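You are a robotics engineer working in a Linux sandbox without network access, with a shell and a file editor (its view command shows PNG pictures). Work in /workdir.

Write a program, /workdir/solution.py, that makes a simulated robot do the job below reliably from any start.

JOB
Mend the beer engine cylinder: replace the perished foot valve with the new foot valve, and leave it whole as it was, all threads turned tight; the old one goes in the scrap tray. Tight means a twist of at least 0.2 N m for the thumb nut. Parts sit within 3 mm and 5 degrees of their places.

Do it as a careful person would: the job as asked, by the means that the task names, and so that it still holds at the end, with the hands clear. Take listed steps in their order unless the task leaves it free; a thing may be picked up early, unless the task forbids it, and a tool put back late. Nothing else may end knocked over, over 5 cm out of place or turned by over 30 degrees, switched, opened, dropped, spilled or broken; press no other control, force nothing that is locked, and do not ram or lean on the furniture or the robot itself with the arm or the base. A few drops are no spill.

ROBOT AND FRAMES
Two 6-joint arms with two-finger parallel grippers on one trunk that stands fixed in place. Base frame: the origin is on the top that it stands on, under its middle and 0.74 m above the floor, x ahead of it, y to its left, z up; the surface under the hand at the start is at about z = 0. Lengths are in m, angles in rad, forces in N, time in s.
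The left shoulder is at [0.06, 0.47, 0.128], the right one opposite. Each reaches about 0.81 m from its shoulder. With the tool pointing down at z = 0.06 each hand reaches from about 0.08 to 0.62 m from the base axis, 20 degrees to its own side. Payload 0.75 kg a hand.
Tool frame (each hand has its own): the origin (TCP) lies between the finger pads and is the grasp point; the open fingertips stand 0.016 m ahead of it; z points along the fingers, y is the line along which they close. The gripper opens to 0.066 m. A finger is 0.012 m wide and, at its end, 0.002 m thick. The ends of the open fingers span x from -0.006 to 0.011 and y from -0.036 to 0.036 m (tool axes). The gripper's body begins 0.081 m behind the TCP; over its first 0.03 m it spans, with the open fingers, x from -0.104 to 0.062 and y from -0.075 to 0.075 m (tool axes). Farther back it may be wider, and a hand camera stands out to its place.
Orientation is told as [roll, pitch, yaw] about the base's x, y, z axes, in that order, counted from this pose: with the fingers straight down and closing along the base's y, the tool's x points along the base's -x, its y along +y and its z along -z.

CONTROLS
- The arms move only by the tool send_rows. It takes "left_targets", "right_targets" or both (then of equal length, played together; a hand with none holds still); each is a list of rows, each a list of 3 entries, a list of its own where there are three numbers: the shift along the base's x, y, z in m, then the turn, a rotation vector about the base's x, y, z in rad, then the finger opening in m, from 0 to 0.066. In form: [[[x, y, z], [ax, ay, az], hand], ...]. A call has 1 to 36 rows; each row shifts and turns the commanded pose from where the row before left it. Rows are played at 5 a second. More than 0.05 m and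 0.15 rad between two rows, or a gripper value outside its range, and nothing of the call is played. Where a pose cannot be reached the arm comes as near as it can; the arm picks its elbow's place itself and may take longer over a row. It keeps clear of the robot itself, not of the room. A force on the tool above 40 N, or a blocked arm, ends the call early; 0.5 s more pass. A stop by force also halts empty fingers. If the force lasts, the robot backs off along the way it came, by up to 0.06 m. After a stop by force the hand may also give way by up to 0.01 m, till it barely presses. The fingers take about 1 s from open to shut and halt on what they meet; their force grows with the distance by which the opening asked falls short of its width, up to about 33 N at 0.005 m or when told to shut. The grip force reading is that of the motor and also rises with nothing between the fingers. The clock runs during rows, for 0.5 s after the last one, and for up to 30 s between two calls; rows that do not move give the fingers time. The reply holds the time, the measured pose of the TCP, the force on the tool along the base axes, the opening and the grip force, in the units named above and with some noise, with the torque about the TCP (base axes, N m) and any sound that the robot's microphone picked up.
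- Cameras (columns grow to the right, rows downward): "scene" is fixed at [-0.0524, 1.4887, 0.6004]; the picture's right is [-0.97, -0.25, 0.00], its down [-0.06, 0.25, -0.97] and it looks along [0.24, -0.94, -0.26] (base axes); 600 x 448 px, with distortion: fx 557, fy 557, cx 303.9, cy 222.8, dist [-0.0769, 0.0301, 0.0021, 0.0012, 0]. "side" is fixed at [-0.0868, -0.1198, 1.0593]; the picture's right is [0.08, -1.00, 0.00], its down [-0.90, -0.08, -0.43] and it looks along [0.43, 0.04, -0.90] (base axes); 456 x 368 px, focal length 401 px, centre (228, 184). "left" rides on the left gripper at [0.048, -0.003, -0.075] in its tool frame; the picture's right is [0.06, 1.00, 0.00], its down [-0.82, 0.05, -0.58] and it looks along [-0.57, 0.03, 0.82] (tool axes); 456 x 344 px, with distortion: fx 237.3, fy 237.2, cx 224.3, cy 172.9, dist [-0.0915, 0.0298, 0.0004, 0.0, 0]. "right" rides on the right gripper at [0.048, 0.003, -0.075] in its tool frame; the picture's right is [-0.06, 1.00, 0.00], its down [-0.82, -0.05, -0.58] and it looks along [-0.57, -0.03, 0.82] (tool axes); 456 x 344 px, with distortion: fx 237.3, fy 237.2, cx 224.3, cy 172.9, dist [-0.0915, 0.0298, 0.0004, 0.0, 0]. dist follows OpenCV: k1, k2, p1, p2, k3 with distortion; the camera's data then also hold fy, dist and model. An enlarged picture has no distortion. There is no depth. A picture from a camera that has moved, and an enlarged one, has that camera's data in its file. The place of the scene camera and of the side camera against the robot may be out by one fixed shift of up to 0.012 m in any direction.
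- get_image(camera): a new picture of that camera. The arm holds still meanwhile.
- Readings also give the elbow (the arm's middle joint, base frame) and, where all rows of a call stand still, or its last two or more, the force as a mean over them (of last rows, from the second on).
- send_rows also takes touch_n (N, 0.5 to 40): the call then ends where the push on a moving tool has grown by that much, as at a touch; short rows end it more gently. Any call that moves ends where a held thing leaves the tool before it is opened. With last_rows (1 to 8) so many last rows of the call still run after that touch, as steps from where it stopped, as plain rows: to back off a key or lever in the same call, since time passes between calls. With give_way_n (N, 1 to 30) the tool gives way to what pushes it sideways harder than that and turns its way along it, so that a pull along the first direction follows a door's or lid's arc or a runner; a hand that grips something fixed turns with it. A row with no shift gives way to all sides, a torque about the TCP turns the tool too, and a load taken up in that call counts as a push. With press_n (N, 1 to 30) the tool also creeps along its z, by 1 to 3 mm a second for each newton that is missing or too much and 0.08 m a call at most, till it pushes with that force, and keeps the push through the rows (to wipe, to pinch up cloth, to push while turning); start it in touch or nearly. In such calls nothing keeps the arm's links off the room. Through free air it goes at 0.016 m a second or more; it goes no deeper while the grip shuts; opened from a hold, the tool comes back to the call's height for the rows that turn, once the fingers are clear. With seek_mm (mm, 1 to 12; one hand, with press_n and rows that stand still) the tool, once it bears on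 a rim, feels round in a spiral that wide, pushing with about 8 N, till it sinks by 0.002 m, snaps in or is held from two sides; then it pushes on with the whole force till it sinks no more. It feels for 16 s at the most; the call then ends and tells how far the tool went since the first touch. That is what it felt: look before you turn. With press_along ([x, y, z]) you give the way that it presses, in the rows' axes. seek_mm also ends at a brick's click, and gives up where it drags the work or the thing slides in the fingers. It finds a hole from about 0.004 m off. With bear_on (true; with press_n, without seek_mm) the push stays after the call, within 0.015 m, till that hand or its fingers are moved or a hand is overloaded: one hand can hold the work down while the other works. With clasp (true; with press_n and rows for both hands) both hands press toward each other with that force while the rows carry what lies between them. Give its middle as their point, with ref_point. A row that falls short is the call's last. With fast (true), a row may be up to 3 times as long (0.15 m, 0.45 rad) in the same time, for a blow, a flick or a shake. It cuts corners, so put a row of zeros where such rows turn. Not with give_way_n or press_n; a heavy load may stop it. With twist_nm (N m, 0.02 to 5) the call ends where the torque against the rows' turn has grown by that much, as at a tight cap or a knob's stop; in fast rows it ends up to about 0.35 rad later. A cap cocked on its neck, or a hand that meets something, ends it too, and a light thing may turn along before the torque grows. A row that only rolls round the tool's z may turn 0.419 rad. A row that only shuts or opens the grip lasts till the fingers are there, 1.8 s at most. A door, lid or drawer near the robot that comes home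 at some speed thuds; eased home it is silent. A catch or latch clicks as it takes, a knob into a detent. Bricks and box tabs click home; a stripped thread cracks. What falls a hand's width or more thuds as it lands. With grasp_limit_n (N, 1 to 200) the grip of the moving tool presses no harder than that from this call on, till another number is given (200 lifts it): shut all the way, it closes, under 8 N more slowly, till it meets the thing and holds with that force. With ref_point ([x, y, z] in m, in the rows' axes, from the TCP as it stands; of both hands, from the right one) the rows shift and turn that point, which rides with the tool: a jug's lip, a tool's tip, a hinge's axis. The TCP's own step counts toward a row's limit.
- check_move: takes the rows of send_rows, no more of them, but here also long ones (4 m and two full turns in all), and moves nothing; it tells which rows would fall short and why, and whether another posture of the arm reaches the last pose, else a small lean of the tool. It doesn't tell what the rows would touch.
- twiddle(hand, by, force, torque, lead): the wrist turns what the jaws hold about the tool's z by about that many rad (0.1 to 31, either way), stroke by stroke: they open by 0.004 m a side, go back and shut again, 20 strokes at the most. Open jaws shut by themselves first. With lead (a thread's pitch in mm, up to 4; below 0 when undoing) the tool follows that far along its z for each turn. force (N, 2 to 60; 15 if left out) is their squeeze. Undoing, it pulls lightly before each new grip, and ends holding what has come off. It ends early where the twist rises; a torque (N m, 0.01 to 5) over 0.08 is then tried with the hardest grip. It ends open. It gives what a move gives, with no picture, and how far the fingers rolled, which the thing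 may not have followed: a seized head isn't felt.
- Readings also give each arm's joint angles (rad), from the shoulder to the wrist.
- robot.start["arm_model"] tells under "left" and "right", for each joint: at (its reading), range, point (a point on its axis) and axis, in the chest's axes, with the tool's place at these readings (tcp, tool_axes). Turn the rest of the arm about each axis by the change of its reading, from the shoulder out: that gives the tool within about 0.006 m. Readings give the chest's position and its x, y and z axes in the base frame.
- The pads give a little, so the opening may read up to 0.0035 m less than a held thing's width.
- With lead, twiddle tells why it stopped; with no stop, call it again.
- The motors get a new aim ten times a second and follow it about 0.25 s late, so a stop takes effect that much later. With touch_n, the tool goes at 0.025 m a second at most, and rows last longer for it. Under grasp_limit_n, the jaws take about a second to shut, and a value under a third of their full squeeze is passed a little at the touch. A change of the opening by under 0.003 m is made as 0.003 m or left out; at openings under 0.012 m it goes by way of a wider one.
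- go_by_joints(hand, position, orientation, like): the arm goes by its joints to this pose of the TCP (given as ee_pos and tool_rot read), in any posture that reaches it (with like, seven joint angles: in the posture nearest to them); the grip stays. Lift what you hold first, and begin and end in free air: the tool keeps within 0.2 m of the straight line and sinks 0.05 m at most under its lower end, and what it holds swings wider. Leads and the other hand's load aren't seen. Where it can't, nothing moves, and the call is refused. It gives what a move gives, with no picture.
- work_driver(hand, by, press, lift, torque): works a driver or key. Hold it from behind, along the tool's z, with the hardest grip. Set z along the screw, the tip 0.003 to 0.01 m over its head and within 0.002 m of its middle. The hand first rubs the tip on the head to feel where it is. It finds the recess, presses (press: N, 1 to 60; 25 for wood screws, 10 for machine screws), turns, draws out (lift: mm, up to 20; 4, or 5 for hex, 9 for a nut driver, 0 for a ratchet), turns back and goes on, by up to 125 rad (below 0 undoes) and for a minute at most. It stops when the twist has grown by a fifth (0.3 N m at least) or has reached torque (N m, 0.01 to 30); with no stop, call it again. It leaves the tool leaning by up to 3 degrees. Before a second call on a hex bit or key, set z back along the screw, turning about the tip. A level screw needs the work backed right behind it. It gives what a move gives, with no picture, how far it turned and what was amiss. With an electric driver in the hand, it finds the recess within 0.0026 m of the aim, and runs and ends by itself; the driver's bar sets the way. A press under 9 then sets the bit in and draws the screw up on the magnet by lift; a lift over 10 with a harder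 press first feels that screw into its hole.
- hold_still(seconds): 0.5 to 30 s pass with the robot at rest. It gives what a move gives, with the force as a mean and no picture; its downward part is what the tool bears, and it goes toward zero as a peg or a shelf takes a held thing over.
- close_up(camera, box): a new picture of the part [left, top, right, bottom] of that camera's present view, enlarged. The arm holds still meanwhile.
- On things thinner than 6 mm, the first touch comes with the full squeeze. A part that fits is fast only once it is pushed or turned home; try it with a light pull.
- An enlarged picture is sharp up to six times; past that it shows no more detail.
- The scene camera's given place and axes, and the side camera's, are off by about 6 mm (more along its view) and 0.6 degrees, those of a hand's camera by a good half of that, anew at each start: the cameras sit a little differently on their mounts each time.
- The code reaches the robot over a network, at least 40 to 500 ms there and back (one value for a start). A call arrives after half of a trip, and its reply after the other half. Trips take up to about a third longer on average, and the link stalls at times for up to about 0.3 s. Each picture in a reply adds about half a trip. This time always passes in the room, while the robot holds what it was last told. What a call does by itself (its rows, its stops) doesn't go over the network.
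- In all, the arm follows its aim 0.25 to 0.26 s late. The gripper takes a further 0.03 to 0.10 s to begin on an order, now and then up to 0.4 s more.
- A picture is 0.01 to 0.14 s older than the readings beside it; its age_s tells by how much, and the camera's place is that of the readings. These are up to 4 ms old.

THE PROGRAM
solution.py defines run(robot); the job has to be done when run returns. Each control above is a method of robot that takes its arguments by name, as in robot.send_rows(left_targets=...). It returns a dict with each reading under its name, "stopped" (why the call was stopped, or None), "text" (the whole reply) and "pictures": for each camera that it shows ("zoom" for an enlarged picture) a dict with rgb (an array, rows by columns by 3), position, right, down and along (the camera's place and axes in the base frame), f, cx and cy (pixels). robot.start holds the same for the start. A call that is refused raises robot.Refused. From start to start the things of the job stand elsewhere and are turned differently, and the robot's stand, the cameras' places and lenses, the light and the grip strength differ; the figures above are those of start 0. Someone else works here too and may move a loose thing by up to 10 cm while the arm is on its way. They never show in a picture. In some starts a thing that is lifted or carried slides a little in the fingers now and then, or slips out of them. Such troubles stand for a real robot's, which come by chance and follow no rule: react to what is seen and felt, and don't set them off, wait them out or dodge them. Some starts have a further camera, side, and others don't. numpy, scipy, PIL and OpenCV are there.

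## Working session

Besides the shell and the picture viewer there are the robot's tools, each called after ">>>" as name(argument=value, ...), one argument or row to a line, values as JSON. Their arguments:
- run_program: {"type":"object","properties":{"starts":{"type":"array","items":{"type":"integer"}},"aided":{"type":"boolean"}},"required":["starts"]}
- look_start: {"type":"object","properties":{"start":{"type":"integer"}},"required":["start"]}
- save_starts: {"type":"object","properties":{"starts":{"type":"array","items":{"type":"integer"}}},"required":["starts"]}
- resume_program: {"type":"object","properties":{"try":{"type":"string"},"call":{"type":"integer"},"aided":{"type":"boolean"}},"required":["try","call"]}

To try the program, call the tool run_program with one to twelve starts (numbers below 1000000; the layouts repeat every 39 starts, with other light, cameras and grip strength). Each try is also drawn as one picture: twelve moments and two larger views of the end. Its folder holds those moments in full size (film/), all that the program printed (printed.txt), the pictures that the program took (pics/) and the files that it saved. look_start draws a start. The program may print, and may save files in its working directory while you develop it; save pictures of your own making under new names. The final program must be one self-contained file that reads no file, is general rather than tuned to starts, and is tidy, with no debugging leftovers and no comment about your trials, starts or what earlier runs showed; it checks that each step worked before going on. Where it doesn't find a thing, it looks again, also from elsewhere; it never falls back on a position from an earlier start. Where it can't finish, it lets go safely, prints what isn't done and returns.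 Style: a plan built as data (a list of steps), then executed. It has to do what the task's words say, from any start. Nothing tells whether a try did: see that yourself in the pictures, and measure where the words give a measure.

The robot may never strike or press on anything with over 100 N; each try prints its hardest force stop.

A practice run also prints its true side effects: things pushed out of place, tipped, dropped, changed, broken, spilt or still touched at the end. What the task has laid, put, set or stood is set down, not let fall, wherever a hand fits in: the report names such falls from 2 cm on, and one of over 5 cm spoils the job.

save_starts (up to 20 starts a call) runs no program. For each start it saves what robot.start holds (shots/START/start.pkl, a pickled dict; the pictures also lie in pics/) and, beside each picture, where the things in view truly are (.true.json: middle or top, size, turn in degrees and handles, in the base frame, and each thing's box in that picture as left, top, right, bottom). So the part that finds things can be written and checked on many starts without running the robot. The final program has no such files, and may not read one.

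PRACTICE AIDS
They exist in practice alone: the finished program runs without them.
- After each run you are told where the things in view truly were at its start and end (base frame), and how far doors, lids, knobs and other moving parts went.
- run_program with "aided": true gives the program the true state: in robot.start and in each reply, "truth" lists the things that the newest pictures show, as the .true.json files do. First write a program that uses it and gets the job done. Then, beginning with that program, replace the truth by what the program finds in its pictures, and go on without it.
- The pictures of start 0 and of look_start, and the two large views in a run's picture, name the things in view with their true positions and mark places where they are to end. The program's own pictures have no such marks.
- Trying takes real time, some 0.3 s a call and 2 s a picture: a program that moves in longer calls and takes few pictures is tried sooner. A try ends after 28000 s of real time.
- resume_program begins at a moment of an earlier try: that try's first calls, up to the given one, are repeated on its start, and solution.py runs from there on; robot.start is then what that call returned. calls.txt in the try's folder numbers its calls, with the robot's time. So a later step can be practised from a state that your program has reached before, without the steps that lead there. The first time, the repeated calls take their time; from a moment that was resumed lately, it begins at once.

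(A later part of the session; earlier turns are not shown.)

```bash
cd /workdir && cat src/a_geom.py src/b_view.py src/c_parts.py
```

```text
"""Replaces the foot valve of a beer engine cylinder, with the left arm and the camera on its hand."""

from copy import copy
from dataclasses import dataclass
from functools import cached_property, lru_cache
from itertools import product
from typing import NamedTuple

import cv2
import numpy as np
from scipy.spatial import ConvexHull
from scipy.spatial.transform import Rotation


class Trouble(Exception):
    """A step did not work."""


# ---------------------------------------------------------------- poses

UP = np.array([0.0, 0.0, 1.0])
TOOL_DOWN = np.diag([-1.0, 1.0, -1.0])
DEG = np.pi / 180


def rot(vector):
    return Rotation.from_rotvec(vector).as_matrix()


def rotvec(matrix):
    return Rotation.from_matrix(matrix[:3, :3]).as_rotvec()


def pose(place=(0, 0, 0), axes=None):
    out = np.eye(4)
    out[:3, 3] = place
    if axes is not None:
        out[:3, :3] = axes
    return out


def inv(T):
    return pose(-T[:3, :3].T @ T[:3, 3], T[:3, :3].T)


def apply(T, points):
    return np.asarray(points) @ T[:3, :3].T + T[:3, 3]


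def unit(v):
    return v / np.maximum(np.linalg.norm(v, axis=-1, keepdims=True), 1e-12)


def wrap(angle):
    return (angle + np.pi) % (2 * np.pi) - np.pi


def standing(x, y, z=0.0, yaw=0.0):
    return pose((x, y, z), rot(UP * yaw))


def spin(angle):
    return standing(0, 0, 0, angle)


def pitched(angle):
    return pose(axes=rot((0, angle, 0)))


def raised(T, height):
    return pose(UP * height) @ T


def yaw_of(T):
    return np.arctan2(T[1, 0], T[0, 0])


def tilt_of(T):
    return np.arccos(np.clip(T[2, 2], -1, 1))


def nudged(T, step):
    """T shifted by step[:3] and turned by step[3:], both in its own axes."""
    return T @ pose(step[:3], rot(step[3:]))


def step_between(A, B):
    """The shift and turn in A's axes that take A to B."""
    D = inv(A) @ B
    return np.r_[D[:3, 3], rotvec(D)]


def gap_between(A, B):
    """The shift and turn in the outer axes that take A to B."""
    return np.r_[B[:3, 3] - A[:3, 3], rotvec(B[:3, :3] @ A[:3, :3].T)]


def close(A, B, shift, turn):
    return np.abs(gap_between(A, B) / np.repeat((shift, turn), 3)).max() < 1


def adjoint(T):
    """Maps a small step in T's own axes to one in the outer axes."""
    R = T[:3, :3]
    return np.block([[R, np.cross(T[:3, 3], R.T).T], [np.zeros((3, 3)), R]])


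def doubt(T, frame, shifts, turns):
    """The covariance, in T's axes, of shifts along and turns about the axes of another frame."""
    A = adjoint(inv(T) @ frame)
    return A @ np.diag(np.r_[shifts, turns] ** 2) @ A.T


def tool_axes(yaw, lean=(0.0, 0.0)):
    return rot((lean[0], lean[1], 0.0)) @ rot(UP * yaw) @ TOOL_DOWN


def tool_angles(T):
    """The yaw and lean for which tool_axes gives T's axes."""
    across = np.cross(-UP, T[:3, 2])
    lean = unit(across) * np.arctan2(np.linalg.norm(across), -T[2, 2])
    return yaw_of(rot(-lean) @ T[:3, :3] @ TOOL_DOWN), lean[:2]


def between(A, B, turn, shares):
    """Tool poses on the straight way from A to B; of the ways to turn, the one nearest to turn is taken."""
    (yaw0, lean0), (yaw1, lean1) = tool_angles(A), tool_angles(B)
    turn += wrap(yaw1 - yaw0 - turn)
    return [pose(A[:3, 3] + (B[:3, 3] - A[:3, 3]) * s, tool_axes(yaw0 + turn * s, lean0 + (lean1 - lean0) * s))
            for s in shares]


# ---------------------------------------------------------------- solids


def spaced(a, b, gap):
    return np.linspace(a, b, int(np.linalg.norm(np.subtract(b, a)) / gap) + 2)


def segment(a, b, gap):
    n = max(2, int(np.linalg.norm(b - a) / gap))
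    return a + (b - a) * ((np.arange(n) + 0.5) / n)[:, None], np.tile(unit(b - a), (n, 1))


class Round:
    """A cylinder along z; drawn names what shows as edges: top, bottom, sides, and the bore's inner rim."""

    def __init__(self, radius, z0, z1, drawn="tbs", bore=0.0, at=(0.0, 0.0)):
        self.radius, self.z0, self.z1, self.bore = radius, z0, z1, bore
        self.at, self.drawn = np.array(at, float), drawn

    def ring(self, r, z, gap):
        a = np.linspace(0, 2 * np.pi, max(16, int(2 * np.pi * r / gap)), endpoint=False)
        c, s = np.cos(a), np.sin(a)
        return np.c_[self.at[0] + r * c, self.at[1] + r * s, 0 * a + z], np.c_[-s, c, 0 * a]

    def skin(self, gap):
        rings = [(self.radius, z) for z in spaced(self.z0, self.z1, gap)]
        rings += [(r, z) for r in spaced(self.bore, self.radius, gap) for z in (self.z0, self.z1)]
        return np.vstack([self.ring(r, z, gap)[0] for r, z in rings])

    def edges(self, eye, gap):
        rims = {"t": (self.radius, self.z1), "b": (self.radius, self.z0), "i": (self.bore, self.z1)}
        out = [self.ring(r, z, gap) for key, (r, z) in rims.items() if key in self.drawn]
        to_eye = eye[:2] - self.at
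        if "s" in self.drawn and np.hypot(*to_eye) > 1.3 * self.radius:
            for side in (-1, 1):
                a = np.arctan2(to_eye[1], to_eye[0]) + side * np.arccos(self.radius / np.hypot(*to_eye))
                foot = self.at + self.radius * np.array([np.cos(a), np.sin(a)])
                out.append(segment(np.r_[foot, self.z0], np.r_[foot, self.z1], gap))
        return out

    def within(self, radius, start, ray):
        o, d = start[:, :2] - self.at, ray[:, :2]
        a = np.maximum((d * d).sum(1), 1e-14)
        b = (o * d).sum(1) / a
        root = np.sqrt(np.maximum(b * b - ((o * o).sum(1) - radius ** 2) / a, 0))
        return -b - root, -b + root

    def blocks(self, start, ray, inset):
        dz = np.where(np.abs(ray[:, 2]) < 1e-9, 1e-9, ray[:, 2])
        ta, tb = (self.z0 + inset - start[:, 2]) / dz, (self.z1 - inset - start[:, 2]) / dz
        lo, hi = self.within(self.radius - inset, start, ray)
        lo = np.maximum(np.maximum(lo, np.minimum(ta, tb)), 0)
        hi = np.minimum(np.minimum(hi, np.maximum(ta, tb)), 1)
        hit = hi > lo + 1e-9
        if self.bore:
            a, b = self.within(self.bore + inset, start, ray)
            hit &= (a > lo) | (b < hi)
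        return hit


class Convex:
    """The convex hull of some corners; lines are the pairs of corners that show as edges."""

    def __init__(self, corners, lines=()):
        self.corners, self.lines = np.array(corners, float), lines
        hull = ConvexHull(self.corners)
        self.faces, self.planes = hull.simplices, np.unique(hull.equations.round(7), axis=0)

    def skin(self, gap):
        return np.vstack([spaced(p, q, gap) for a, b, c in self.corners[self.faces]
                          for p, q in spaced([a, a], [b, c], gap)])

    def edges(self, eye, gap):
        return [segment(self.corners[a], self.corners[b], gap) for a, b in self.lines]

    def blocks(self, start, ray, inset):
        height = start @ self.planes[:, :3].T + self.planes[:, 3] + inset
        rate = ray @ self.planes[:, :3].T
        rate = np.where(np.abs(rate) < 1e-12, 1e-12, rate)
        t = -height / rate
        return np.where(rate > 0, t, 1).min(1).clip(None, 1) > np.where(rate < 0, t, 0).max(1).clip(0, None)


class Silhouette(Convex):
    """A convex solid of which only the outline against its background shows."""

    def edges(self, eye, gap):
        middles = self.corners[np.array(self.lines)].mean(1)
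        inner = self.blocks(np.tile(eye, (len(middles), 1)), 3 * (middles - eye), 1e-5)
        return [edge for edge, skip in zip(super().edges(eye, gap), inner) if not skip]


class Placed:
    """A solid at a pose, which may also squash it."""

    def __init__(self, solid, T):
        self.solid, self.T, self.back = solid, T, np.linalg.inv(T)

    def skin(self, gap):
        return apply(self.T, self.solid.skin(gap))

    def edges(self, eye, gap):
        return [(apply(self.T, points), tangents @ self.T[:3, :3].T)
                for points, tangents in self.solid.edges(apply(self.back, eye), gap)]

    def blocks(self, start, ray, inset):
        return self.solid.blocks(apply(self.back, start), ray @ self.back[:3, :3].T, inset)


def block(half_x, half_y, z0, z1, drawn="tbs", at=(0.0, 0.0)):
    corners = [(at[0] + sx * half_x, at[1] + sy * half_y, z)
               for z in (z0, z1) for sx, sy in ((1, 1), (-1, 1), (-1, -1), (1, -1))]
    lines = {"b": [(i, (i + 1) % 4) for i in range(4)], "t": [(4 + i, 4 + (i + 1) % 4) for i in range(4)],
             "s": [(i, i + 4) for i in range(4)]}
    return Convex(corners, [line for key in drawn for line in lines[key]])


def hole(radius, z, at=(0.0, 0.0)):
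    return Round(radius, z - 0.0001, z, "t", at=at)


def skin(solids, gap):
    """Points all over some solids, about gap apart."""
    points = np.vstack([solid.skin(gap) for solid in solids])
    points = points[np.argsort(-np.linalg.norm(points - points.mean(0), axis=1))]
    return points[np.unique(np.round(points / (0.7 * gap)), axis=0, return_index=True)[1]]


def hidden(points, eye, bodies, inset=0.00012):
    """Which points lie behind one of the bodies, each a list of solids with its pose."""
    out = np.zeros(len(points), bool)
    for solids, T in bodies:
        back = inv(T)
        start = apply(back, points)
        ray = apply(back, eye) - start
        for solid in solids:
            out |= solid.blocks(start, ray, inset)
    return out


# ---------------------------------------------------------------- pictures


class View:
    """A picture with its lens; places are given in the camera's own axes."""

    def __init__(self, picture):
        self.rgb = np.asarray(picture["rgb"])
        self.height, self.width = self.rgb.shape[:2]
        self.f = np.array([picture["f"], picture.get("fy", picture["f"])], float)
        self.centre = np.array([picture["cx"], picture["cy"]], float)
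        self.dist = np.array(picture.get("dist", np.zeros(5)), float)
        axes = np.array([picture["right"], picture["down"], picture["along"]]).T
        self.told = pose(picture["position"], Rotation.from_matrix(axes).as_matrix())
        self.slopes = {}

    def project(self, points):
        points = np.atleast_2d(points)
        xy = points[..., :2] / np.maximum(points[..., 2:], 1e-3)
        if self.dist.any():
            k1, k2, p1, p2, k3 = self.dist
            x, y = np.clip(xy[..., 0], -3, 3), np.clip(xy[..., 1], -3, 3)
            r = np.minimum(x * x + y * y, 2.5)
            gain = 1 + r * (k1 + r * (k2 + r * k3))
            xy = np.stack([x * gain + 2 * p1 * x * y + p2 * (r + 2 * x * x),
                           y * gain + p1 * (r + 2 * y * y) + 2 * p2 * x * y], -1)
        return xy * self.f + self.centre - 0.5

    def rays(self, pixels):
        xy = (np.atleast_2d(pixels) + 0.5 - self.centre) / self.f
        if self.dist.any():
            xy = cv2.undistortPoints(xy.reshape(-1, 1, 2).astype(float), np.eye(3), self.dist).reshape(-1, 2)
        return unit(np.c_[xy, np.ones(len(xy))])

    def inside(self, pixels, margin=1):
        return ((pixels >= margin) & (pixels <= (self.width - 1 - margin, self.height - 1 - margin))).all(-1)

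    @cached_property
    def tint(self):
        """Each pixel's red and blue against its green, as logarithms, which light and shade leave much the same."""
        level = np.log(cv2.GaussianBlur(self.rgb.astype(np.float32), (0, 0), 1.0) + 6)
        return level[..., ::2] - level[..., 1:2]

    def slope(self, blur):
        """The change of each colour along the columns and the rows, against its brightness nearby."""
        if blur not in self.slopes:
            smooth = cv2.GaussianBlur(self.rgb.astype(np.float32), (0, 0), blur)
            size = 2 * int(2 + 2 * blur) + 1
            level = cv2.blur(cv2.dilate(smooth, np.ones((size, size))), (5, 5)) + 14
            self.slopes[blur] = np.dstack([cv2.Sobel(smooth, cv2.CV_32F, dx, 1 - dx) / level * (blur / 6)
                                           for dx in (1, 0)])
        return self.slopes[blur]

    def contrast(self, pixels, normals, blur):
        """How strong an edge runs through each pixel, across its normal; edges that run otherwise count less."""
        gx, gy = (sample(self.slope(blur)[..., k:k + 3], pixels) for k in (0, 3))
        nx, ny = normals[..., 0, None], normals[..., 1, None]
        across, along = ((gx * nx + gy * ny) ** 2).sum(-1), ((gy * nx - gx * ny) ** 2).sum(-1)
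        return np.sqrt(across) * (across / (across + along + 1e-12)) ** 2

    def off_tint(self, wood):
        """How far each pixel's tint is from the wood's; above 1 it is plainly another."""
        return np.linalg.norm(self.tint - wood, axis=-1) / 0.17

    def likeness(self, wood, tint):
        """How much each pixel has this tint over the wood's; with no tint, how little it looks like wood or shadow."""
        if tint is not None:
            return np.exp(-((self.tint - wood - tint) ** 2).sum(-1) / (0.33 * np.hypot(*tint)) ** 2).astype(np.float32)
        sharp = np.linalg.norm(self.slope(1.0), axis=-1) / 0.13
        odd = np.clip(self.off_tint(wood), sharp, cv2.dilate(sharp, np.ones((25, 25))))
        return (odd ** 4 / (1 + odd ** 4)).astype(np.float32)

    def tinted(self, wood, tint):
        """A coarse picture of how far each pixel has gone from the wood's tint to this one."""
        level = np.clip((self.tint - wood) @ tint / np.dot(tint, tint), 0.15, 0.6)
        view = copy(self)
        view.rgb = np.dstack([60 + 200 * cv2.resize(level, None, fx=0.375, fy=0.375, interpolation=cv2.INTER_AREA)] * 3)
        view.height, view.width = view.rgb.shape[:2]
        view.f, view.centre, view.slopes = self.f * 0.375, self.centre * 0.375, {}
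        return view

    def covered(self, bodies):
        """Which pixels show one of the bodies."""
        u, v = np.meshgrid(np.arange(1, self.width, 3), np.arange(1, self.height, 3))
        mask = hidden(self.rays(np.c_[u.ravel(), v.ravel()]), np.zeros(3), bodies, -0.002).reshape(u.shape)
        return cv2.resize(mask.astype(np.float32), (self.width, self.height)) > 0


def sample(image, pixels):
    """An image's values at any array of pixels; zero outside it."""
    count, depth = pixels.size // 2, image.shape[2:]
    values = cv2.remap(image, np.resize(np.append(pixels, (0, 0)).astype(np.float32), (count // 512 + 1, 512, 2)), None, cv2.INTER_LINEAR)
    return values.reshape(-1, *depth)[:count].reshape(*pixels.shape[:-1], *depth)


def outline(view, solids, T, others=(), gap_px=4.0):
    """The edge points of a thing at T that the camera can see, with their tangents, in the thing's axes."""
    eye = inv(T)[:3, 3]
    gap = gap_px * max(np.linalg.norm(eye), 0.05) / view.f[0]
    pieces = [piece for solid in solids for piece in solid.edges(eye, gap)]
    points, tangents = (np.vstack([piece[k] for piece in pieces]) for k in (0, 1))
    seen = apply(T, points)
    keep = (seen[:, 2] > 0.02) & view.inside(view.project(seen))
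    keep &= np.linalg.norm(np.cross(unit(points - eye), tangents), axis=1) > np.arange(len(points)) * 0.618 % 1
    points, tangents, seen = points[keep], tangents[keep], seen[keep]
    keep = ~hidden(seen, np.zeros(3), [(solids, T), *others])
    return points[keep], tangents[keep]
< truncated lines 380-440 >
...ht * shift) + stiff @ off)
        T = nudged(T, step)
    met = clear * np.exp(-0.5 * ((shift - J @ step) / 0.8) ** 2)
    shares = np.linalg.eigvals(np.linalg.solve(normals.T @ normals + 0.1 * np.eye(2), (normals.T * met) @ normals))
    return Fit(T, info, met.mean(), shares.real.min(), len(points))


def slide(view, T, pixels, normals, reach, keep):
    """The best few turns of the camera, by up to reach pixels, that lay a thing's edges on the picture's."""
    grid = np.arange(-np.ceil(reach / 2), np.ceil(reach / 2) + 1) * 2
    shifts = np.stack(np.meshgrid(grid, grid), -1).reshape(-1, 2)
    strength = view.contrast(pixels[:, None] + shifts[None], normals[:, None], 2.0 if reach > 12 else 1.3)
    score = (strength ** 2 / (strength ** 2 + 0.05 ** 2)).mean(0).reshape(len(grid), -1).astype(np.float32)
    tops = np.flatnonzero(score >= cv2.dilate(score, np.ones((5, 5))))
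    middle = pixels.mean(0)
    return [pose(axes=rot(np.cross(view.rays(middle)[0], view.rays(middle + shifts[k])[0]))) @ T
            for k in tops[np.argsort(-score.ravel()[tops])][:keep]]


def locate(view, solids, T, spread, others=(), keep=3):
    """Fit a thing that is expected at T, within the covariance spread."""
    points, tangents = outline(view, solids, T, others, 7.0)
    if len(points) < 8:
        return Fit(T, np.zeros((6, 6)))
    pixels, normals = drawn(view, points, tangents, T)
    J = leverage(view, points, normals, T)
    leeway = np.sqrt(np.einsum("ij,jk,ik->i", J, spread, J).max())
    starts = [T] + (slide(view, T, pixels, normals, min(3 * leeway + 2, 70), keep) if leeway > 1.5 else [])
    reaches = (10, 8, 6, 4, 3, 2, 1.5) if leeway > 8 else (6, 4, 3, 2, 1.5, 1.5)
    fits = [refine(view, solids, start, T, spread, others, reaches) for start in starts]
    stiff = np.linalg.inv(spread)
    return max(fits, key=lambda fit: fit.share - 0.003 * step_between(T, fit.T) @ stiff @ step_between(T, fit.T))


def likely_poses(view, camera, mask, shown, kind, places, keep, hope=lambda places: 1.0):
    """The few places and ways of resting for which a thing's marks best cover a patch of the mask, where it is shown."""
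    patch, back, shown = kind.patch or kind.radius, inv(camera), shown.astype(np.float32)
    size = patch * view.f[0] / np.linalg.norm(camera[:3, 3] - places.mean(0))
    mask = cv2.GaussianBlur(mask * shown, (0, 0), 1.2)
    merit = mask - (0.6 * cv2.GaussianBlur(mask, (0, 0), size) if kind.beside is None else 0)
    near = cv2.dilate(merit, np.ones((int(size) + 3,) * 2))
    places = places[sample(near, view.project(apply(back, places + UP * kind.marks[:, 2].mean()))) > 0.15]
    if not len(places):
        return []

    def mean_of(image, points, rest):
        sums = sample(np.dstack([image * shown, shown]), view.project(apply(back, places[:, None] + apply(rest, points))))
        return sums[..., 0].mean(1) / (0.15 + 0.85 * sums[..., 1].mean(1))

    scores = np.array([mean_of(merit, kind.marks, rest) - (0 if kind.beside is None else mean_of(mask, kind.beside, rest))
                       for rest in kind.rests])
    best, out = scores.max(0) * hope(places), []
    while len(out) < keep and best.max() > 0.04:
        k = best.argmax()
        out.append(pose(places[k]) @ kind.rests[scores[:, k].argmax()])
        best[np.linalg.norm(places - places[k], axis=1) < min(1.5 * patch, 0.04)] = 0
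    return out


# ---------------------------------------------------------------- the things, each in its own axes with z from its foot

OPEN, TIP_Z, PADS = 0.066, 0.016, UP * 0.011
ROD_Y, ROD_TOP, PITCH = 0.05, 0.177, 0.001
BLUE, RED, PAPER, BRASS = (-0.46, 0.83), (0.75, 0.15), (-0.15, 0.23), (0.08, -0.66)
TALL, UPRIGHT, MOST_LEAN = 0.09, 12 * DEG, 50 * DEG
ALL_ROUND = tuple(range(0, 360, 15))


@dataclass(eq=False)
class Kind:
    """What a thing looks like: its solids, its tint over the wood's, where that is and isn't, and how it may lie.

    It looks the same after each of its spins. One with an outline is fitted by the border of its tint. A fit has to
    meet this share of at least count edge points.
    """

    solids: list
    tint: tuple = None
    tinted: np.ndarray = None
    beside: np.ndarray = None
    patch: float = None
    outline: list = None
    yaws: tuple = (0,)
    tilts: tuple = (0,)
    spins: tuple = (0, 180)
    share: float = 0.34
    count: int = 70

    @cached_property
    def skin(self):
        return skin(self.solids, 0.003)

    @cached_property
    def middle(self):
        return (self.skin.min(0) + self.skin.max(0)) / 2

    @cached_property
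    def radius(self):
        return np.hypot(*(self.skin - self.middle)[:, :2].T).max()

    @cached_property
    def marks(self):
        points = skin(self.solids, self.radius / 5) if self.tinted is None else self.tinted
        return points[::len(points) // 60 + 1]

    @property
    def tall(self):
        return 2 * self.middle[2] > TALL

    def depth(self, T):
        """How far the thing at T reaches down into the bench."""
        return -apply(T, self.skin)[:, 2].min()

    def resting(self, T):
        """T, shifted till the thing touches the bench with its middle over the origin."""
        return pose(np.r_[-apply(T, self.middle)[:2], self.depth(T)]) @ T

    @cached_property
    def rests(self):
        return [self.resting(spin(yaw * DEG) @ pitched(tilt * DEG)) for tilt in self.tilts
                for yaw in (ALL_ROUND[::1 if np.ptp(self.skin, axis=0).max() > TALL else 2] if tilt % 180 else self.yaws)]


@dataclass(eq=False)
class Part(Kind):
    """A loose part of the cylinder.

    The fingertips take it tip above its foot, where it is width wide, with the tool at this yaw and lean and its axis
    aside from the tool's. It goes onto its seat at one of seat_spins; gates gives the heights of its foot at which it
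    meets a close fit, and with what. Where it lies, it is taken at the height and width that girth gives, or by one of
    its handles, which are given like spans. Set down at a tilt of up to sway, it rights itself.
    """

    tip: float = 0.0
    width: float = 0.0
    yaw: float = -90
    lean: float = 0.0
    aside: float = 0.002
    spins: tuple = ALL_ROUND
    seat_spins: tuple = (0, 180)
    gates: dict = None
    girth: tuple = None
    handles: tuple = ()
    sway: float = 0.0
    soft: bool = False

    def spans(self, T):
        """The ways to pinch it where it is at T, the best first: each is a width, and frames whose y runs across it."""
        height, width = self.girth if tilt_of(T) > UPRIGHT else (self.tip + TIP_Z - PADS[2], self.width)
        lying = np.sin(tilt_of(T)) > 0.25 and self.spins is ALL_ROUND
        angles = np.arctan2(T[2, 1], T[2, 0]) / DEG + np.arange(-36, 37, 18) if lying else np.add(self.spins, self.yaw) % 180
        spans = [(width, [standing(0, 0, height, angle * DEG) for angle in np.unique(angles)]), *self.handles]
        if lying and not self.tall:
            level = inv(T) @ standing(*apply(T, self.middle), np.arctan2(-T[0, 2], T[1, 2]))
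            spans.append((np.ptp(self.skin @ level[:3, 1]), [level @ spin(angle * DEG) for angle in (-20, 0, 20)]))
        return spans

    def flipped(self, T):
        """T, turned upside down about the part's widest place, which leaves its outline much the same."""
        return T @ pose(UP * 2 * self.girth[0]) @ pitched(np.pi)

    def perches(self, seat):
        """Poses in which it may be caught at its seat: the upright ones, then the tilted ones."""
        upright = [raised(seat, height) for height in (0, 0.006, 0.012)]
        return upright, [upright[2] @ spin(yaw * DEG) @ pitched(tilt * DEG) @ spin(-yaw * DEG)
                         for tilt in (12, 30, 50) for yaw in ALL_ROUND[::2]]

    def rest_for(self, hold):
        """The most upright pose in which it can be set down from a hold."""
        toward = -hold[2, :3]
        slant = np.arccos(np.clip(toward[2], -1, 1))
        tilt = max(slant - MOST_LEAN, 0.0)
        if tilt > self.sway * DEG:
            tilt = min(self.tilts, key=lambda tilt: (abs(tilt * DEG - slant) > MOST_LEAN, tilt)) * DEG
        return self.resting(pose(axes=rot(unit(np.cross(toward, UP)) * tilt)))

    @cached_property
    def hold(self):
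        """Its pose in the tool's axes when it is gripped."""
        tool = pose(UP * self.tip, tool_axes(self.yaw * DEG)) @ pitched(-self.lean * DEG)
        return inv(tool @ pose((-self.aside, 0, -TIP_Z)))


def rim_of_leaflet(inset):
    """Points on the leaflet's face along its foot and its left edge, so far inside them."""
    corner, slope = np.array([-0.0965, 0.213 - inset, 0]), unit(np.array([0.1485, 0, 0.266]))
    return np.vstack([spaced(corner + slope * inset, corner + way, 0.015) for way in (slope * inset - (0, 0.3, 0), slope * 0.28)])


def tray_outline():
    rim = [(sx * x, sy * y) for sx, sy in ((1, 1), (-1, 1), (-1, -1), (1, -1))
           for x, y in ((0.0548, 0.036), (0.051, 0.0398))[::sx * sy]]
    return Silhouette([(x, y, z) for z in (0.001, 0.0255) for x, y in rim],
                      [(i + a, (i + step) % 8 + b) for i in range(8) for a, b, step in ((0, 0, 1), (8, 8, 1), (0, 8, 0))])


BASE = Kind([block(0.0447, 0.0778, 0, 0.008, "tb"), block(0.034, 0.063, 0.008, 0.034),
             Round(0.0329, 0.034, 0.0382, "t", bore=0.029), Placed(Round(0.0065, 0.034, 0.066, ""), raised(pitched(90 * DEG), 0.022))]
            + [Round(0.003, 0.034, ROD_TOP - 0.001, "s", at=(0, y)) for y in (-ROD_Y, ROD_Y)]
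            + [hole(0.0038, 0.0083, (x, y)) for x in (-0.0373, 0.0373) for y in (-0.0702, 0.0702)])
VALVE = dict(solids=[Round(0.0035, 0, 0.016, "bs"), Round(0.014, 0.016, 0.021), Round(0.0065, 0.021, 0.033),
                     Round(0.0055, 0.033, 0.034, "t")],
             tinted=skin([Round(0.014, 0.016, 0.021, bore=0.007)], 0.003), tilts=(0, 57, 90, 122, 180),
             tip=0.024, width=0.013, yaw=-57, lean=2, seat_spins=(0, -66, 114, 180), gates={0.034: "base"},
             girth=(0.0185, 0.028), soft=True)
CAGE = Part([Round(0.028, 0, 0.0058, "tb"), Round(0.0242, 0.0058, 0.0107, "tb"), Round(0.0196, 0.0107, 0.0246),
             Round(0.018, 0.0246, 0.026, "t")],
            tilts=(0, 114, 180), tip=0.016, width=0.039, yaw=-57, lean=2, seat_spins=(0, -66, 114, 180),
            gates={0.052: "base", 0.038: "base"}, girth=(0.003, 0.056), sway=25)
BARREL = Part([Round(0.028, 0, 0.115, "tbsi", bore=0.025)], tilts=(0, 90),
              tip=0.086, width=0.056, gates={0.045: "cage"}, girth=(0.062, 0.056), sway=5)
PISTON = Part([Round(0.0245, 0, 0.0076), Round(0.0245, 0.0076, 0.0164, "ts"), Round(0.0245, 0.0164, 0.0227, "ts"),
               Round(0.005, 0.0227, 0.1507, "s"), Round(0.0036, 0.1507, 0.152, "t")],
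              tilts=(0, 98), tip=0.106, width=0.01, lean=5, gates={0.155: "barrel"}, girth=(0.04, 0.01), sway=12)
COVER = Part([Round(0.024, 0, 0.006, ""), block(0.029, 0.063, 0.006, 0.016),
              Round(0.0126, 0.016, 0.032, "tsi", bore=0.0058)]
             + [hole(0.0038, 0.016, (0, y)) for y in (-ROD_Y, ROD_Y)]
             + [Round(0.0047, 0.016, 0.02, "t", at=(x, 0)) for x in (-0.0206, 0.0206)],
             yaws=ALL_ROUND[:12], tilts=(0, 90, 136, 180), tip=0.007, width=0.058, spins=(0, 180),
             gates={0.212: "piston", 0.171: "base", 0.155: "base"}, girth=(0.011, 0.058), sway=42,
             handles=((0.025, [standing(0, 0, 0.027, angle * DEG) for angle in ALL_ROUND[:12]]),
                      (0.01, [pose((x, y, 0.011), rot((np.pi / 2, 0, 0))) for x in (-0.022, 0.022) for y in (-0.027, 0.027)])))
NUT = Part([Round(0.007, 0, 0.004), hole(0.0045, 0), Round(0.0125, 0.004, 0.014, "tbsi", bore=0.0036)],
           tilts=(0, 36, 90, 180), tip=0.0035, width=0.024, aside=0.0005, gates={ROD_TOP: "base"}, girth=(0.009, 0.024), sway=15)

KINDS = {
    "base": BASE, "old valve": Part(**VALVE), "new valve": Part(tint=BLUE, **VALVE), "cage": CAGE, "barrel": BARREL,
    "piston": PISTON, "cover": COVER, "left nut": NUT, "right nut": NUT,
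    "tray": Kind([block(0.052, 0.037, 0, 0.004)] + [block(0.0015, 0.038, 0, 0.026, at=(x, 0)) for x in (-0.0535, 0.0535)]
                 + [block(0.053, 0.0015, 0, 0.026, at=(0, y)) for y in (-0.0385, 0.0385)],
                 RED, outline=[tray_outline()], yaws=ALL_ROUND[:12], share=0.38, count=32),
    "rack": Kind([block(0.02, 0.05, 0, 0.024)] + [hole(0.0043, 0.024, (0, y)) for y in (-0.025, 0.025)],
                 beside=Round(0.075, 0, 0).ring(0.075, 0.01, 0.02)[0] * (0.7, 1, 1), yaws=ALL_ROUND[:12], share=0.38),
    "leaflet": Kind([Convex([(x, y, z) for y in (-0.213, 0.213) for x, z in ((-0.0965, 0), (0.052, 0.266), (0.0965, 0))],
                            [(0, 3), (3, 4), (1, 4)])],
                    PAPER, rim_of_leaflet(0.012), rim_of_leaflet(-0.012), yaws=range(-24, 25, 4), share=0.46, count=30),
    "arm's foot": Kind([Round(0.115, 0, 0.025), Round(0.07, 0.025, 0.1)]),
    "mast": Kind([Round(0.055, 0, 0.07), Round(0.025, 0.07, 0.6)]),
}
SEATS = {
    "old valve": standing(0, 0, 0.018), "new valve": standing(0, 0, 0.018), "cage": standing(0, 0, 0.034),
    "barrel": standing(0, 0, 0.04), "piston": standing(0, 0, 0.06), "cover": standing(0, 0, 0.149),
    "left nut": standing(0, ROD_Y, 0.165), "right nut": standing(0, -ROD_Y, 0.165),
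}
OUTSIDE = ["barrel", "piston", "cover", "left nut", "right nut"]
CYLINDER = Kind(BASE.solids + [Placed(solid, SEATS[name]) for name in OUTSIDE for solid in KINDS[name].solids], BRASS,
                skin([Round(0.011, 0.175, 0.179, at=(0, y)) for y in (-ROD_Y, 0, ROD_Y)], 0.003),
                patch=0.011, yaws=range(-90, 90, 10))


def wide_for(width):
    """The opening at which the fingers pass over a thing."""
    return min(max(width + 0.018, 0.04), OPEN)


def fingers(opening, margin=0.0):
    """Both fingers in the tool's axes; with a margin, a cover for all of them up to the gripper's body."""
    corners = np.array([(x, y, TIP_Z) for y in (-0.0001, 0.0016) for x in (0.0088, -0.0013)]
                       + [(x, y, -0.041) for y in (0.0053, 0.0267) for x in (0.0202, -0.0203)])
    if margin:
        corners = np.vstack([corners, [(x, y, z) for x in (-0.026, 0.024) for y in (0.005, 0.03) for z in (-0.05, -0.07)]])
        corners = corners + margin * np.c_[np.sign(corners[:, 0]), np.tile([-1, -1, 1, 1], 4), np.ones(16)]
    return [Convex((corners + (0, opening / 2, 0)) * (1, side, 1), [(0, 1), (0, 2), (1, 5), (2, 6)]) for side in (-1, 1)]


@lru_cache
def hand_points(opening):
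    """Points all over the fingers, the gripper's body and its cameras, in the tool's axes."""
    plate = [(x, side * y, z) for x, y in ((0.015, 0.076), (-0.0235, 0.076), (-0.0362, 0.015), (0.02, 0.012))
             for side in (-1, 1) for z in (-0.081, -0.11)]
    return skin(fingers(opening, 0.0005) + [
        Convex(plate), block(0.0265, 0.058, -0.125, -0.097), block(0.037, 0.024, -0.15, -0.1, at=(-0.067, 0)),
        block(0.02, 0.016, -0.1, -0.06, at=(0.044, 0)), Round(0.036, -0.225, -0.1)], 0.006)
```

```bash
cd /workdir && sed -n 104,172p src/b_view.py; cat src/d_arm.py
```

```text
    keep &= np.linalg.norm(np.cross(unit(points - eye), tangents), axis=1) > np.arange(len(points)) * 0.618 % 1
    points, tangents, seen = points[keep], tangents[keep], seen[keep]
    keep = ~hidden(seen, np.zeros(3), [(solids, T), *others])
    return points[keep], tangents[keep]


def drawn(view, points, tangents, T):
    """Where edge points lie in the picture, and their normals there."""
    pixels = view.project(apply(T, points))
    along = unit(view.project(apply(T, points + 1e-4 * tangents)) - pixels)
    return pixels, along[:, ::-1] * (1, -1)


def leverage(view, points, normals, T):
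    """Pixels that each edge point moves along its normal for a small step of the thing."""
    moves = np.array([np.broadcast_to(e, points.shape) for e in np.eye(3)] + [np.cross(e, points) for e in np.eye(3)])
    change = view.project(apply(T, points + 1e-5 * moves)) - view.project(apply(T, points))
    return (change * normals).sum(-1).T / 1e-5


def nearest_edges(view, pixels, normals, reach, blur):
    """For each point, how far along its normal the likeliest edge lies and how clear that edge is (0 to 1)."""
    offsets = np.arange(-reach - 1, reach + 1.01, 0.5)
    profile = view.contrast(pixels[:, None] + offsets[None, :, None] * normals[:, None], normals[:, None], blur)
    mid = profile[:, 1:-1]
    peak = (mid > profile[:, :-2]) & (mid >= profile[:, 2:])
    clear = mid ** 2 / (mid ** 2 + 0.035 ** 2)
    merit = peak * clear * mid ** 0.3 * np.exp(-0.5 * (offsets[1:-1] / (0.6 * reach)) ** 2)
    rows, best = np.arange(len(pixels)), merit.argmax(1)
    a, b, c = (profile[rows, best + k] for k in range(3))
    shift = offsets[best + 1] + 0.25 * (a - c) / np.minimum(a - 2 * b + c, -1e-9)
    found = merit[rows, best] > 0
    return np.where(found, shift, 0), clear[rows, best] * found


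@dataclass
class Fit:
    """A thing's pose in the camera's axes and what the picture tells of it.

    Of its count edge points this share met an edge, and of those that run in the worst direction the least share.
    """

    T: np.ndarray
    info: np.ndarray
    share: float = 0.0
    least: float = 0.0
    count: int = 0


def refine(view, solids, T, prior, spread, others, reaches):
    """Pull a thing's edges onto the picture's; prior and its covariance spread hold what the picture leaves open."""
    stiff = np.linalg.inv(spread)
    for reach in reaches:
        points, tangents = outline(view, solids, T, others)
        if len(points) < 12:
            return Fit(T, np.zeros((6, 6)))
        pixels, normals = drawn(view, points, tangents, T)
        shift, clear = nearest_edges(view, pixels, normals, reach, 1.3 if reach > 3 else 0.8)
        J = leverage(view, points, normals, T)
        off, step = step_between(T, prior), np.zeros(6)
        worth = min(1.0, 60 / len(points)) / 0.5 ** 2
        for width in (reach * 0.7, reach * 0.45, reach * 0.33, reach * 0.33):
            weight = clear * worth / (1 + ((shift - J @ step) / width) ** 2) ** 2
            info = J.T @ (J * weight[:, None])
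            step = np.linalg.solve(info + stiff, J.T @ (weight * shift) + stiff @ off)
        T = nudged(T, step)
    met = clear * np.exp(-0.5 * ((shift - J @ step) / 0.8) ** 2)
    shares = np.linalg.eigvals(np.linalg.solve(normals.T @ normals + 0.1 * np.eye(2), (normals.T * met) @ normals))
    return Fit(T, info, met.mean(), shares.real.min(), len(points))
# ---------------------------------------------------------------- the arm

JOINTS = [0, 1, 3, 4, 5, 6]


class Chain:
    """The arm's joints as the readings have them."""

    def __init__(self, model, chest):
        self.at = np.array(model["at"])[JOINTS]
        self.axes = unit(np.array(model["axis"])[JOINTS])
        self.points = np.array(model["point"])[JOINTS] + chest
        self.limits = np.array(model["range"])[JOINTS]
        self.tool = pose(np.array(model["tcp"]) + chest, Rotation.from_matrix(np.array(model["tool_axes"]).T).as_matrix())
        self.span = np.linalg.norm(np.diff(self.points[[1, 2, 4]], axis=0), axis=1).sum()
        self.wrist = apply(inv(self.tool), self.points[4])

    def frames(self, q):
        """Each joint's axis, a point on it, and the tool's pose."""
        T, axes, points = np.eye(4), [], []
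        for axis, point, R in zip(self.axes, self.points, rot(self.axes * (q - self.at)[:, None])):
            axes.append(T[:3, :3] @ axis)
            points.append(apply(T, point))
            T = T @ pose(point - R @ point, R)
        return np.array(axes), np.array(points), T @ self.tool

    def jacobian(self, q):
        axes, points, tool = self.frames(q)
        return np.vstack([np.cross(axes, tool[:3, 3] - points).T, axes.T])

    def solve(self, goal):
        """Joint angles for a tool pose with the elbow up, or None where they don't reach it with room to spare."""
        away = apply(goal, self.wrist) - self.points[1]
        if np.linalg.norm(away) > self.span - 0.005 or np.hypot(*away[:2]) < 0.11:
            return None
        heading = np.arctan2(away[1], away[0])
        q = np.array([heading * self.axes[0, 2], 0, 1.5, 0, 1.6, wrap(tool_angles(goal)[0] - heading) * self.axes[5, 2]])
        for _ in range(25):
            miss = gap_between(self.frames(q)[2], goal)
            if np.abs(miss).max() < 1e-4:
                q[5] = wrap(q[5])
                return q if (q > self.limits[:, 0] + 0.04).all() and (q < self.limits[:, 1] - 0.04).all() else None
            J = self.jacobian(q)
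            q = q + np.clip(np.linalg.solve(J.T @ J + 1e-5 * np.eye(6), J.T @ miss), -0.4, 0.4)
        return None


class Calibration:
    """What lies between the readings and the truth, fitted to the hand camera's sights of the base and the fingers.

    Its numbers: 6 joint offsets, 4 joints' give under weight, the arm's stand (3), the tool on the wrist (5),
    the camera on the tool (6), and the cylinder's base on the bench (3).
    """

    MEAN = np.r_[np.zeros(6), np.array([0.0, 0.1, 0.9, 0.3]) * DEG, np.zeros(17)]
    SPREAD = np.r_[0.02, 0.015, 0.015, 0.05, 0.03, 0.05, np.array([0.1, 0.2, 0.3, 0.3]) * DEG, 0.001, 0.003, 0.003,
                   0.0007, 0.0007, 0.001, 0.003, 0.003, [0.004] * 3, [0.006] * 3, 0.025, 0.025, 0.12]
    MOUNT, BENCH = slice(18, 24), slice(24, 27)

    def __init__(self, chain):
        self.chain, self.x = chain, self.MEAN.copy()
        self.cov = np.diag(self.SPREAD ** 2)
        self.guess = np.eye(4)
        self.sights, self.finger_sights = [], []

    @property
    def base(self):
        x, y, yaw = self.x[self.BENCH]
        return self.guess @ standing(x, y, 0, yaw)

    @property
    def mount(self):
        return nudged(np.eye(4), self.x[self.MOUNT])

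    def levers(self, q):
        """The first 18 numbers' ways of moving the tool, as twists in the robot's axes."""
        axes, points, tool = self.chain.frames(q)
        weights = [(1, 0.8, (points[1] + points[2]) / 2), (2, 0.6, (points[2] + points[4]) / 2),
                   (4, 0.4, (points[4] + points[5]) / 2), (5, 0.5, apply(tool, (-0.008, 0, -0.1)))]
        torque = [sum(np.cross(at - points[j], -9.81 * mass * UP) @ axes[j] for link, mass, at in weights if link >= j)
                  for j in range(1, 5)]
        turns = np.vstack([np.cross(points, axes).T, axes.T])
        return np.hstack([turns, turns[:, 1:5] * torque, adjoint(pose(points[1]))[:, 2:5], adjoint(tool)[:, :5]])

    def to_bench(self, levers):
        """The motion that takes a read pose to the true one, in the axes of the cylinder's base."""
        x, E = self.x, inv(self.base)
        stages = [levers[:, 10:13] @ x[10:13]]
        stages += [levers[:, j] * x[j] + (levers[:, 5 + j] * x[5 + j] if 1 <= j <= 4 else 0) for j in range(6)]
        for twist in stages + [levers[:, 13:18] @ x[13:18]]:
            shift, turn = twist[:3], twist[3:]
            E = E @ pose(shift + np.cross(turn, shift) / 2 + np.cross(turn, np.cross(turn, shift)) / 6, rot(turn))
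        return E

    def camera(self, told, levers):
        return self.to_bench(levers) @ told @ self.mount

    def expect(self, told, levers):
        """The base in the camera's axes, and how the numbers move it."""
        T = inv(self.camera(told, levers))
        return T, np.hstack([-adjoint(inv(self.base)) @ levers, -adjoint(inv(T)), np.eye(6)[:, [0, 1, 5]]])

    @staticmethod
    def wobble(T, size=1.0):
        """The covariance of what the numbers can't describe, for a thing at T in the camera's axes."""
        return doubt(T, pose((0, 0, 0.05)), [0.0004 * size] * 3, [0.002 * size] * 3)

    def solve(self):
        for _ in range(2):
            H = np.diag(self.SPREAD ** -2.0)
            g = H @ (self.MEAN - self.x)
            for k, (told, levers, fit) in enumerate(self.sights):
                T, J = self.expect(told, levers)
                newest = k == len(self.sights) - 1
                info = np.linalg.solve(np.eye(6) + fit.info @ self.wobble(T, 0.25 if newest else 1.0), fit.info)
                miss = step_between(T, fit.T)
                if not newest and k > 1:
                    info = info / (1 + miss @ info @ miss / 40)
                H += J.T @ info @ J
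                g += J.T @ info @ miss
            for nominal, fit in self.finger_sights:
                T = inv(nominal @ self.mount)
                J = -adjoint(inv(T))
                H[self.MOUNT, self.MOUNT] += J.T @ fit.info @ J
                g[self.MOUNT] += J.T @ fit.info @ step_between(T, fit.T)
            self.cov = np.linalg.inv(H)
            self.x = self.x + self.cov @ g


class Arm:
    """The left arm, moved and measured in true poses on the bench."""

    def __init__(self, robot):
        self.robot, self.reply = robot, robot.start
        self.chain = Chain(robot.start["arm_model"]["left"], np.array(robot.start["chest position"]))
        self.cal = Calibration(self.chain)
        self.asked, self.aim = OPEN, -UP
        self.play = np.array([0.006, 0.008, 0.008, 0.0025, 0.0025, 0.004])
        self.lag, self.way = np.zeros(6), np.zeros(6)

    @property
    def q(self):
        return np.array(self.reply["left_joint angles"])[JOINTS]

    @property
    def read(self):
        return pose(self.reply["left_ee_pos"], Rotation.from_euler("xyz", self.reply["left_tool_rot"]).as_matrix() @ TOOL_DOWN)

    @property
    def to_bench(self):
        return self.cal.to_bench(self.cal.levers(self.q))

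    @property
    def tool(self):
        return self.to_bench @ self.read

    @property
    def waist(self):
        return apply(inv(self.cal.base), self.chain.points[0]) * (1, 1, 0)

    @property
    def opening(self):
        return self.reply["left_opening"]

    def heading(self, place):
        away = place - self.waist
        return np.arctan2(away[1], away[0])

    def call(self, control, **arguments):
        try:
            self.reply = getattr(self.robot, control)(**arguments)
        except self.robot.Refused as refusal:
            raise Trouble(f"a move was refused ({refusal})")
        return self.reply["stopped"]

    def rows(self, steps, **options):
        """Play rows of shift and turn. A stop is a trouble unless one was asked for; returns whether that came."""
        for first in range(0, len(steps), 36):
            some = steps[first:first + 36]
            stopped = self.call("send_rows", left_targets=[[s[:3].tolist(), s[3:].tolist(), self.asked] for s in some], **options)
            if stopped:
                log("   STOP", stopped)  #D
                if "now the measured" in stopped:
                    self.aim = self.read[:3, 2]
                if "twist_nm" in options and "torque" in stopped:
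                    return True
                raise Trouble(f"the arm was stopped ({stopped})")
            for step in some:
                self.aim = rot(step[3:]) @ self.aim
        return False

    def grip(self, opening):
        self.asked = float(opening)
        self.rows([np.zeros(6)] * 2)

    def reading_for(self, goal):
        """The pose and joint angles that are read when the tool is truly at goal; None where it can't be."""
        read = inv(self.to_bench) @ goal
        for _ in range(2):
            q = self.chain.solve(read)
            if q is None:
                return None, None
            read = inv(self.cal.to_bench(self.cal.levers(q))) @ goal
        return read, q

    def turn_to(self, q):
        """About how far the tool's yaw changes on the way to these joint angles."""
        return sum((q[j] - self.q[j]) * self.chain.axes[j, 2] for j in (0, 5))

    def take_up(self, change):
        """What the joints' commands need beyond a change of their angles to get through their friction."""
        way = np.sign(change)
        moving = np.abs(change) > (0.0004, 0.0004, 0.0004, 0.001, 0.001, 0.002)
        return moving * way * np.maximum(self.play - way * self.lag, 0.0007)

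    def note_lag(self, asked, moved):
        """Follow where each joint stands in its dead band, and learn the band's width from reversals."""
        self.lag = self.lag + asked - moved
        for j in np.flatnonzero(np.abs(moved) > 0.0015):
            way = np.sign(moved[j])
            if way == -self.way[j] and abs(moved[j]) < 0.03:
                self.play[j] = np.clip(self.play[j] + 0.2 * (way * self.lag[j] - self.play[j]), 0.001, 0.016)
            self.way[j], self.lag[j] = way, way * self.play[j]
        self.lag = np.clip(self.lag, -2 * self.play, 2 * self.play)

    def reckon_lag(self, q, steps):
        """Work out where steps from these joint angles have left each joint in its dead band."""
        for step in steps:
            change = np.linalg.solve(self.chain.jacobian(q), step)
            q, lag = q + change, self.lag + change
            self.lag, self.way = np.clip(lag, -self.play, self.play), np.sign(lag) * (np.abs(lag) > 1.5 * self.play)

    def go(self, goal, speed=0.15, arch=((0, 1), (0, 0)), touching=False):
        """One straight move; arch gives heights above that line at shares of its length."""
        start, turn = self.read, 0.0
        end = inv(self.to_bench) @ goal
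        short = close(start, end, 0.02, 0.1)
        read, q = (None, None) if short else self.reading_for(goal)
        if q is not None:
            end, turn = read, self.turn_to(q)
        shares, heights = np.array(arch, float)
        rate = gap_between(*between(start, end, turn, (0.5, 0.51))) * 100
        legs = np.outer(np.diff(shares), rate) + np.outer(np.diff(heights), np.eye(6)[2])
        times = np.r_[0, np.cumsum(np.maximum(np.linalg.norm(legs[:, :3], axis=1) / (speed / 5),
                                              np.linalg.norm(legs[:, 3:], axis=1) / 0.11) + 1e-9)]
        ticks = np.linspace(0, times[-1], int(np.ceil(times[-1])) + 1)
        path = [raised(T, height) for T, height in
                zip(between(start, end, turn, np.interp(ticks, times, shares)), np.interp(ticks, times, heights))]
        steps = [gap_between(a, b) for a, b in zip(path, path[1:])]
        q, J = self.q, self.chain.jacobian(self.q)
        change = np.linalg.solve(J, steps[0]) * len(steps)
        extra = self.take_up(change)
        steps[0] = steps[0] + J @ extra
        self.rows(steps)
        if short and not touching:
            self.note_lag(change + extra, np.linalg.solve(J, gap_between(start, self.read)))
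        else:
            self.reckon_lag(q, steps)

    def plumb(self, goal, speed=0.08):
        """Straight up or down to goal, in stages that each make up for the last one's drift."""
        height = self.tool[2, 3] - goal[2, 3]
        for left in np.linspace(height, 0, int(abs(height) / 0.045) + 2)[1:]:
            self.go(raised(goal, left), speed)

    def trim(self, goal, point):
        """Bring a point that rides with the tool over its goal with the wrist alone, which has the least friction."""
        J, start, end = self.chain.jacobian(self.q), self.read, inv(self.to_bench) @ goal
        lever = np.vstack([(J[:3] + np.cross(J[3:].T, start[:3, :3] @ point).T)[:2], J[5]])
        miss = np.r_[(apply(end, point) - apply(start, point))[:2], gap_between(start, end)[5]]
        change = np.r_[0, 0, 0, np.linalg.solve(lever[:, 3:], miss)]
        asked = np.clip(change, -0.03, 0.03) + self.take_up(change)
        self.rows([J @ asked])
        self.note_lag(asked, np.linalg.solve(J, gap_between(start, self.read)))

    def settle(self, goal, within=0.0008, point=(0, 0, TIP_Z), speed=0.04):
        """Go to goal and correct until the point is over its place; a hand that bears on something just above stays there."""
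        for attempt in range(8):
            miss, turn = apply(goal, point) - apply(self.tool, point), gap_between(self.tool, goal)[3:]
            if attempt and miss[2] < -0.0012 and self.reply["left_ft_force"][2] > 11:
                if miss[2] < -0.004:
                    raise Trouble("something is in the way of the hand")
                goal = raised(goal, 0.0008 - miss[2])
                log("   BEARS", mm(miss), self.reply["left_ft_force"])  #D
                self.go(goal, speed, touching=True)
            elif abs(miss[2]) > 0.0015 or attempt < 4 and (np.hypot(*miss[:2]) > 0.002 or np.hypot(*turn[:2]) > 0.9 * DEG):
                self.go(goal, speed)
            elif np.hypot(*miss[:2]) > within or abs(turn[2]) > 0.002 + 12 * within:
                self.trim(goal, point)
            else:
                return

    def descend(self, goal, within=0.0008):
        """Bring the open fingers down round a thing, having first lined them up above it."""
        above = raised(goal, 0.022)
        if self.tool[2, 3] > goal[2, 3] + 0.009:
            self.plumb(above)
            self.settle(above, 0.001)
        self.settle(goal, within, speed=0.03)

    def roll(self, angle, rise=0.0, rate=0.41, **options):
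        """Turn the wrist alone; a positive angle turns clockwise, seen from above."""
        n = max(int(np.ceil(abs(angle) / rate)), 1)
        return self.rows([np.r_[UP * rise, self.aim * angle] / n] * n, **options)

    def take_aim(self):
        """Order the present pose outright, after which the commanded way of the tool's z is known."""
        read = self.read
        self.call("go_by_joints", hand="left", position=read[:3, 3].tolist(), like=np.insert(self.q, 2, 0.0).tolist(),
                  orientation=Rotation.from_matrix(read[:3, :3] @ TOOL_DOWN).as_euler("xyz").tolist())
        self.aim = read[:3, 2]


class Eye:
    """The left hand's camera."""

    def __init__(self, arm):
        self.arm = arm
        self.lens = View(arm.robot.start["pictures"]["left"])
        self.mounts = [inv(arm.read) @ self.lens.told]

    @property
    def nominal(self):
        return nudged(self.mounts[0], np.median([step_between(self.mounts[0], m) for m in self.mounts], 0))

    @property
    def mount(self):
        return self.nominal @ self.arm.cal.mount

    def picture(self, points=None, margin=10):
        """A picture, enlarged to these points if there are any, with the camera's true pose."""
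        arm = self.arm
        if points is None:
            view = View(arm.robot.get_image(camera="left")["pictures"]["left"])
        else:
            pixels = self.lens.project(apply(inv(arm.tool @ self.mount), points))
            size = np.array([self.lens.width, self.lens.height])
            lo, hi = np.clip(pixels.min(0) - margin, 0, size), np.clip(pixels.max(0) + margin, 0, size)
            half = size / 2 * np.clip(((hi - lo) / size).max(), 1 / 5, 1)
            middle = np.clip((lo + hi) / 2, half, size - half)
            box = [int(round(v)) for v in (*(middle - half), *(middle + half))]
            view = View(arm.robot.close_up(camera="left", box=box)["pictures"]["zoom"])
        if len(self.mounts) < 15:
            self.mounts.append(inv(arm.read) @ view.told)
        return view, arm.cal.camera(view.told, arm.cal.levers(arm.q))
```

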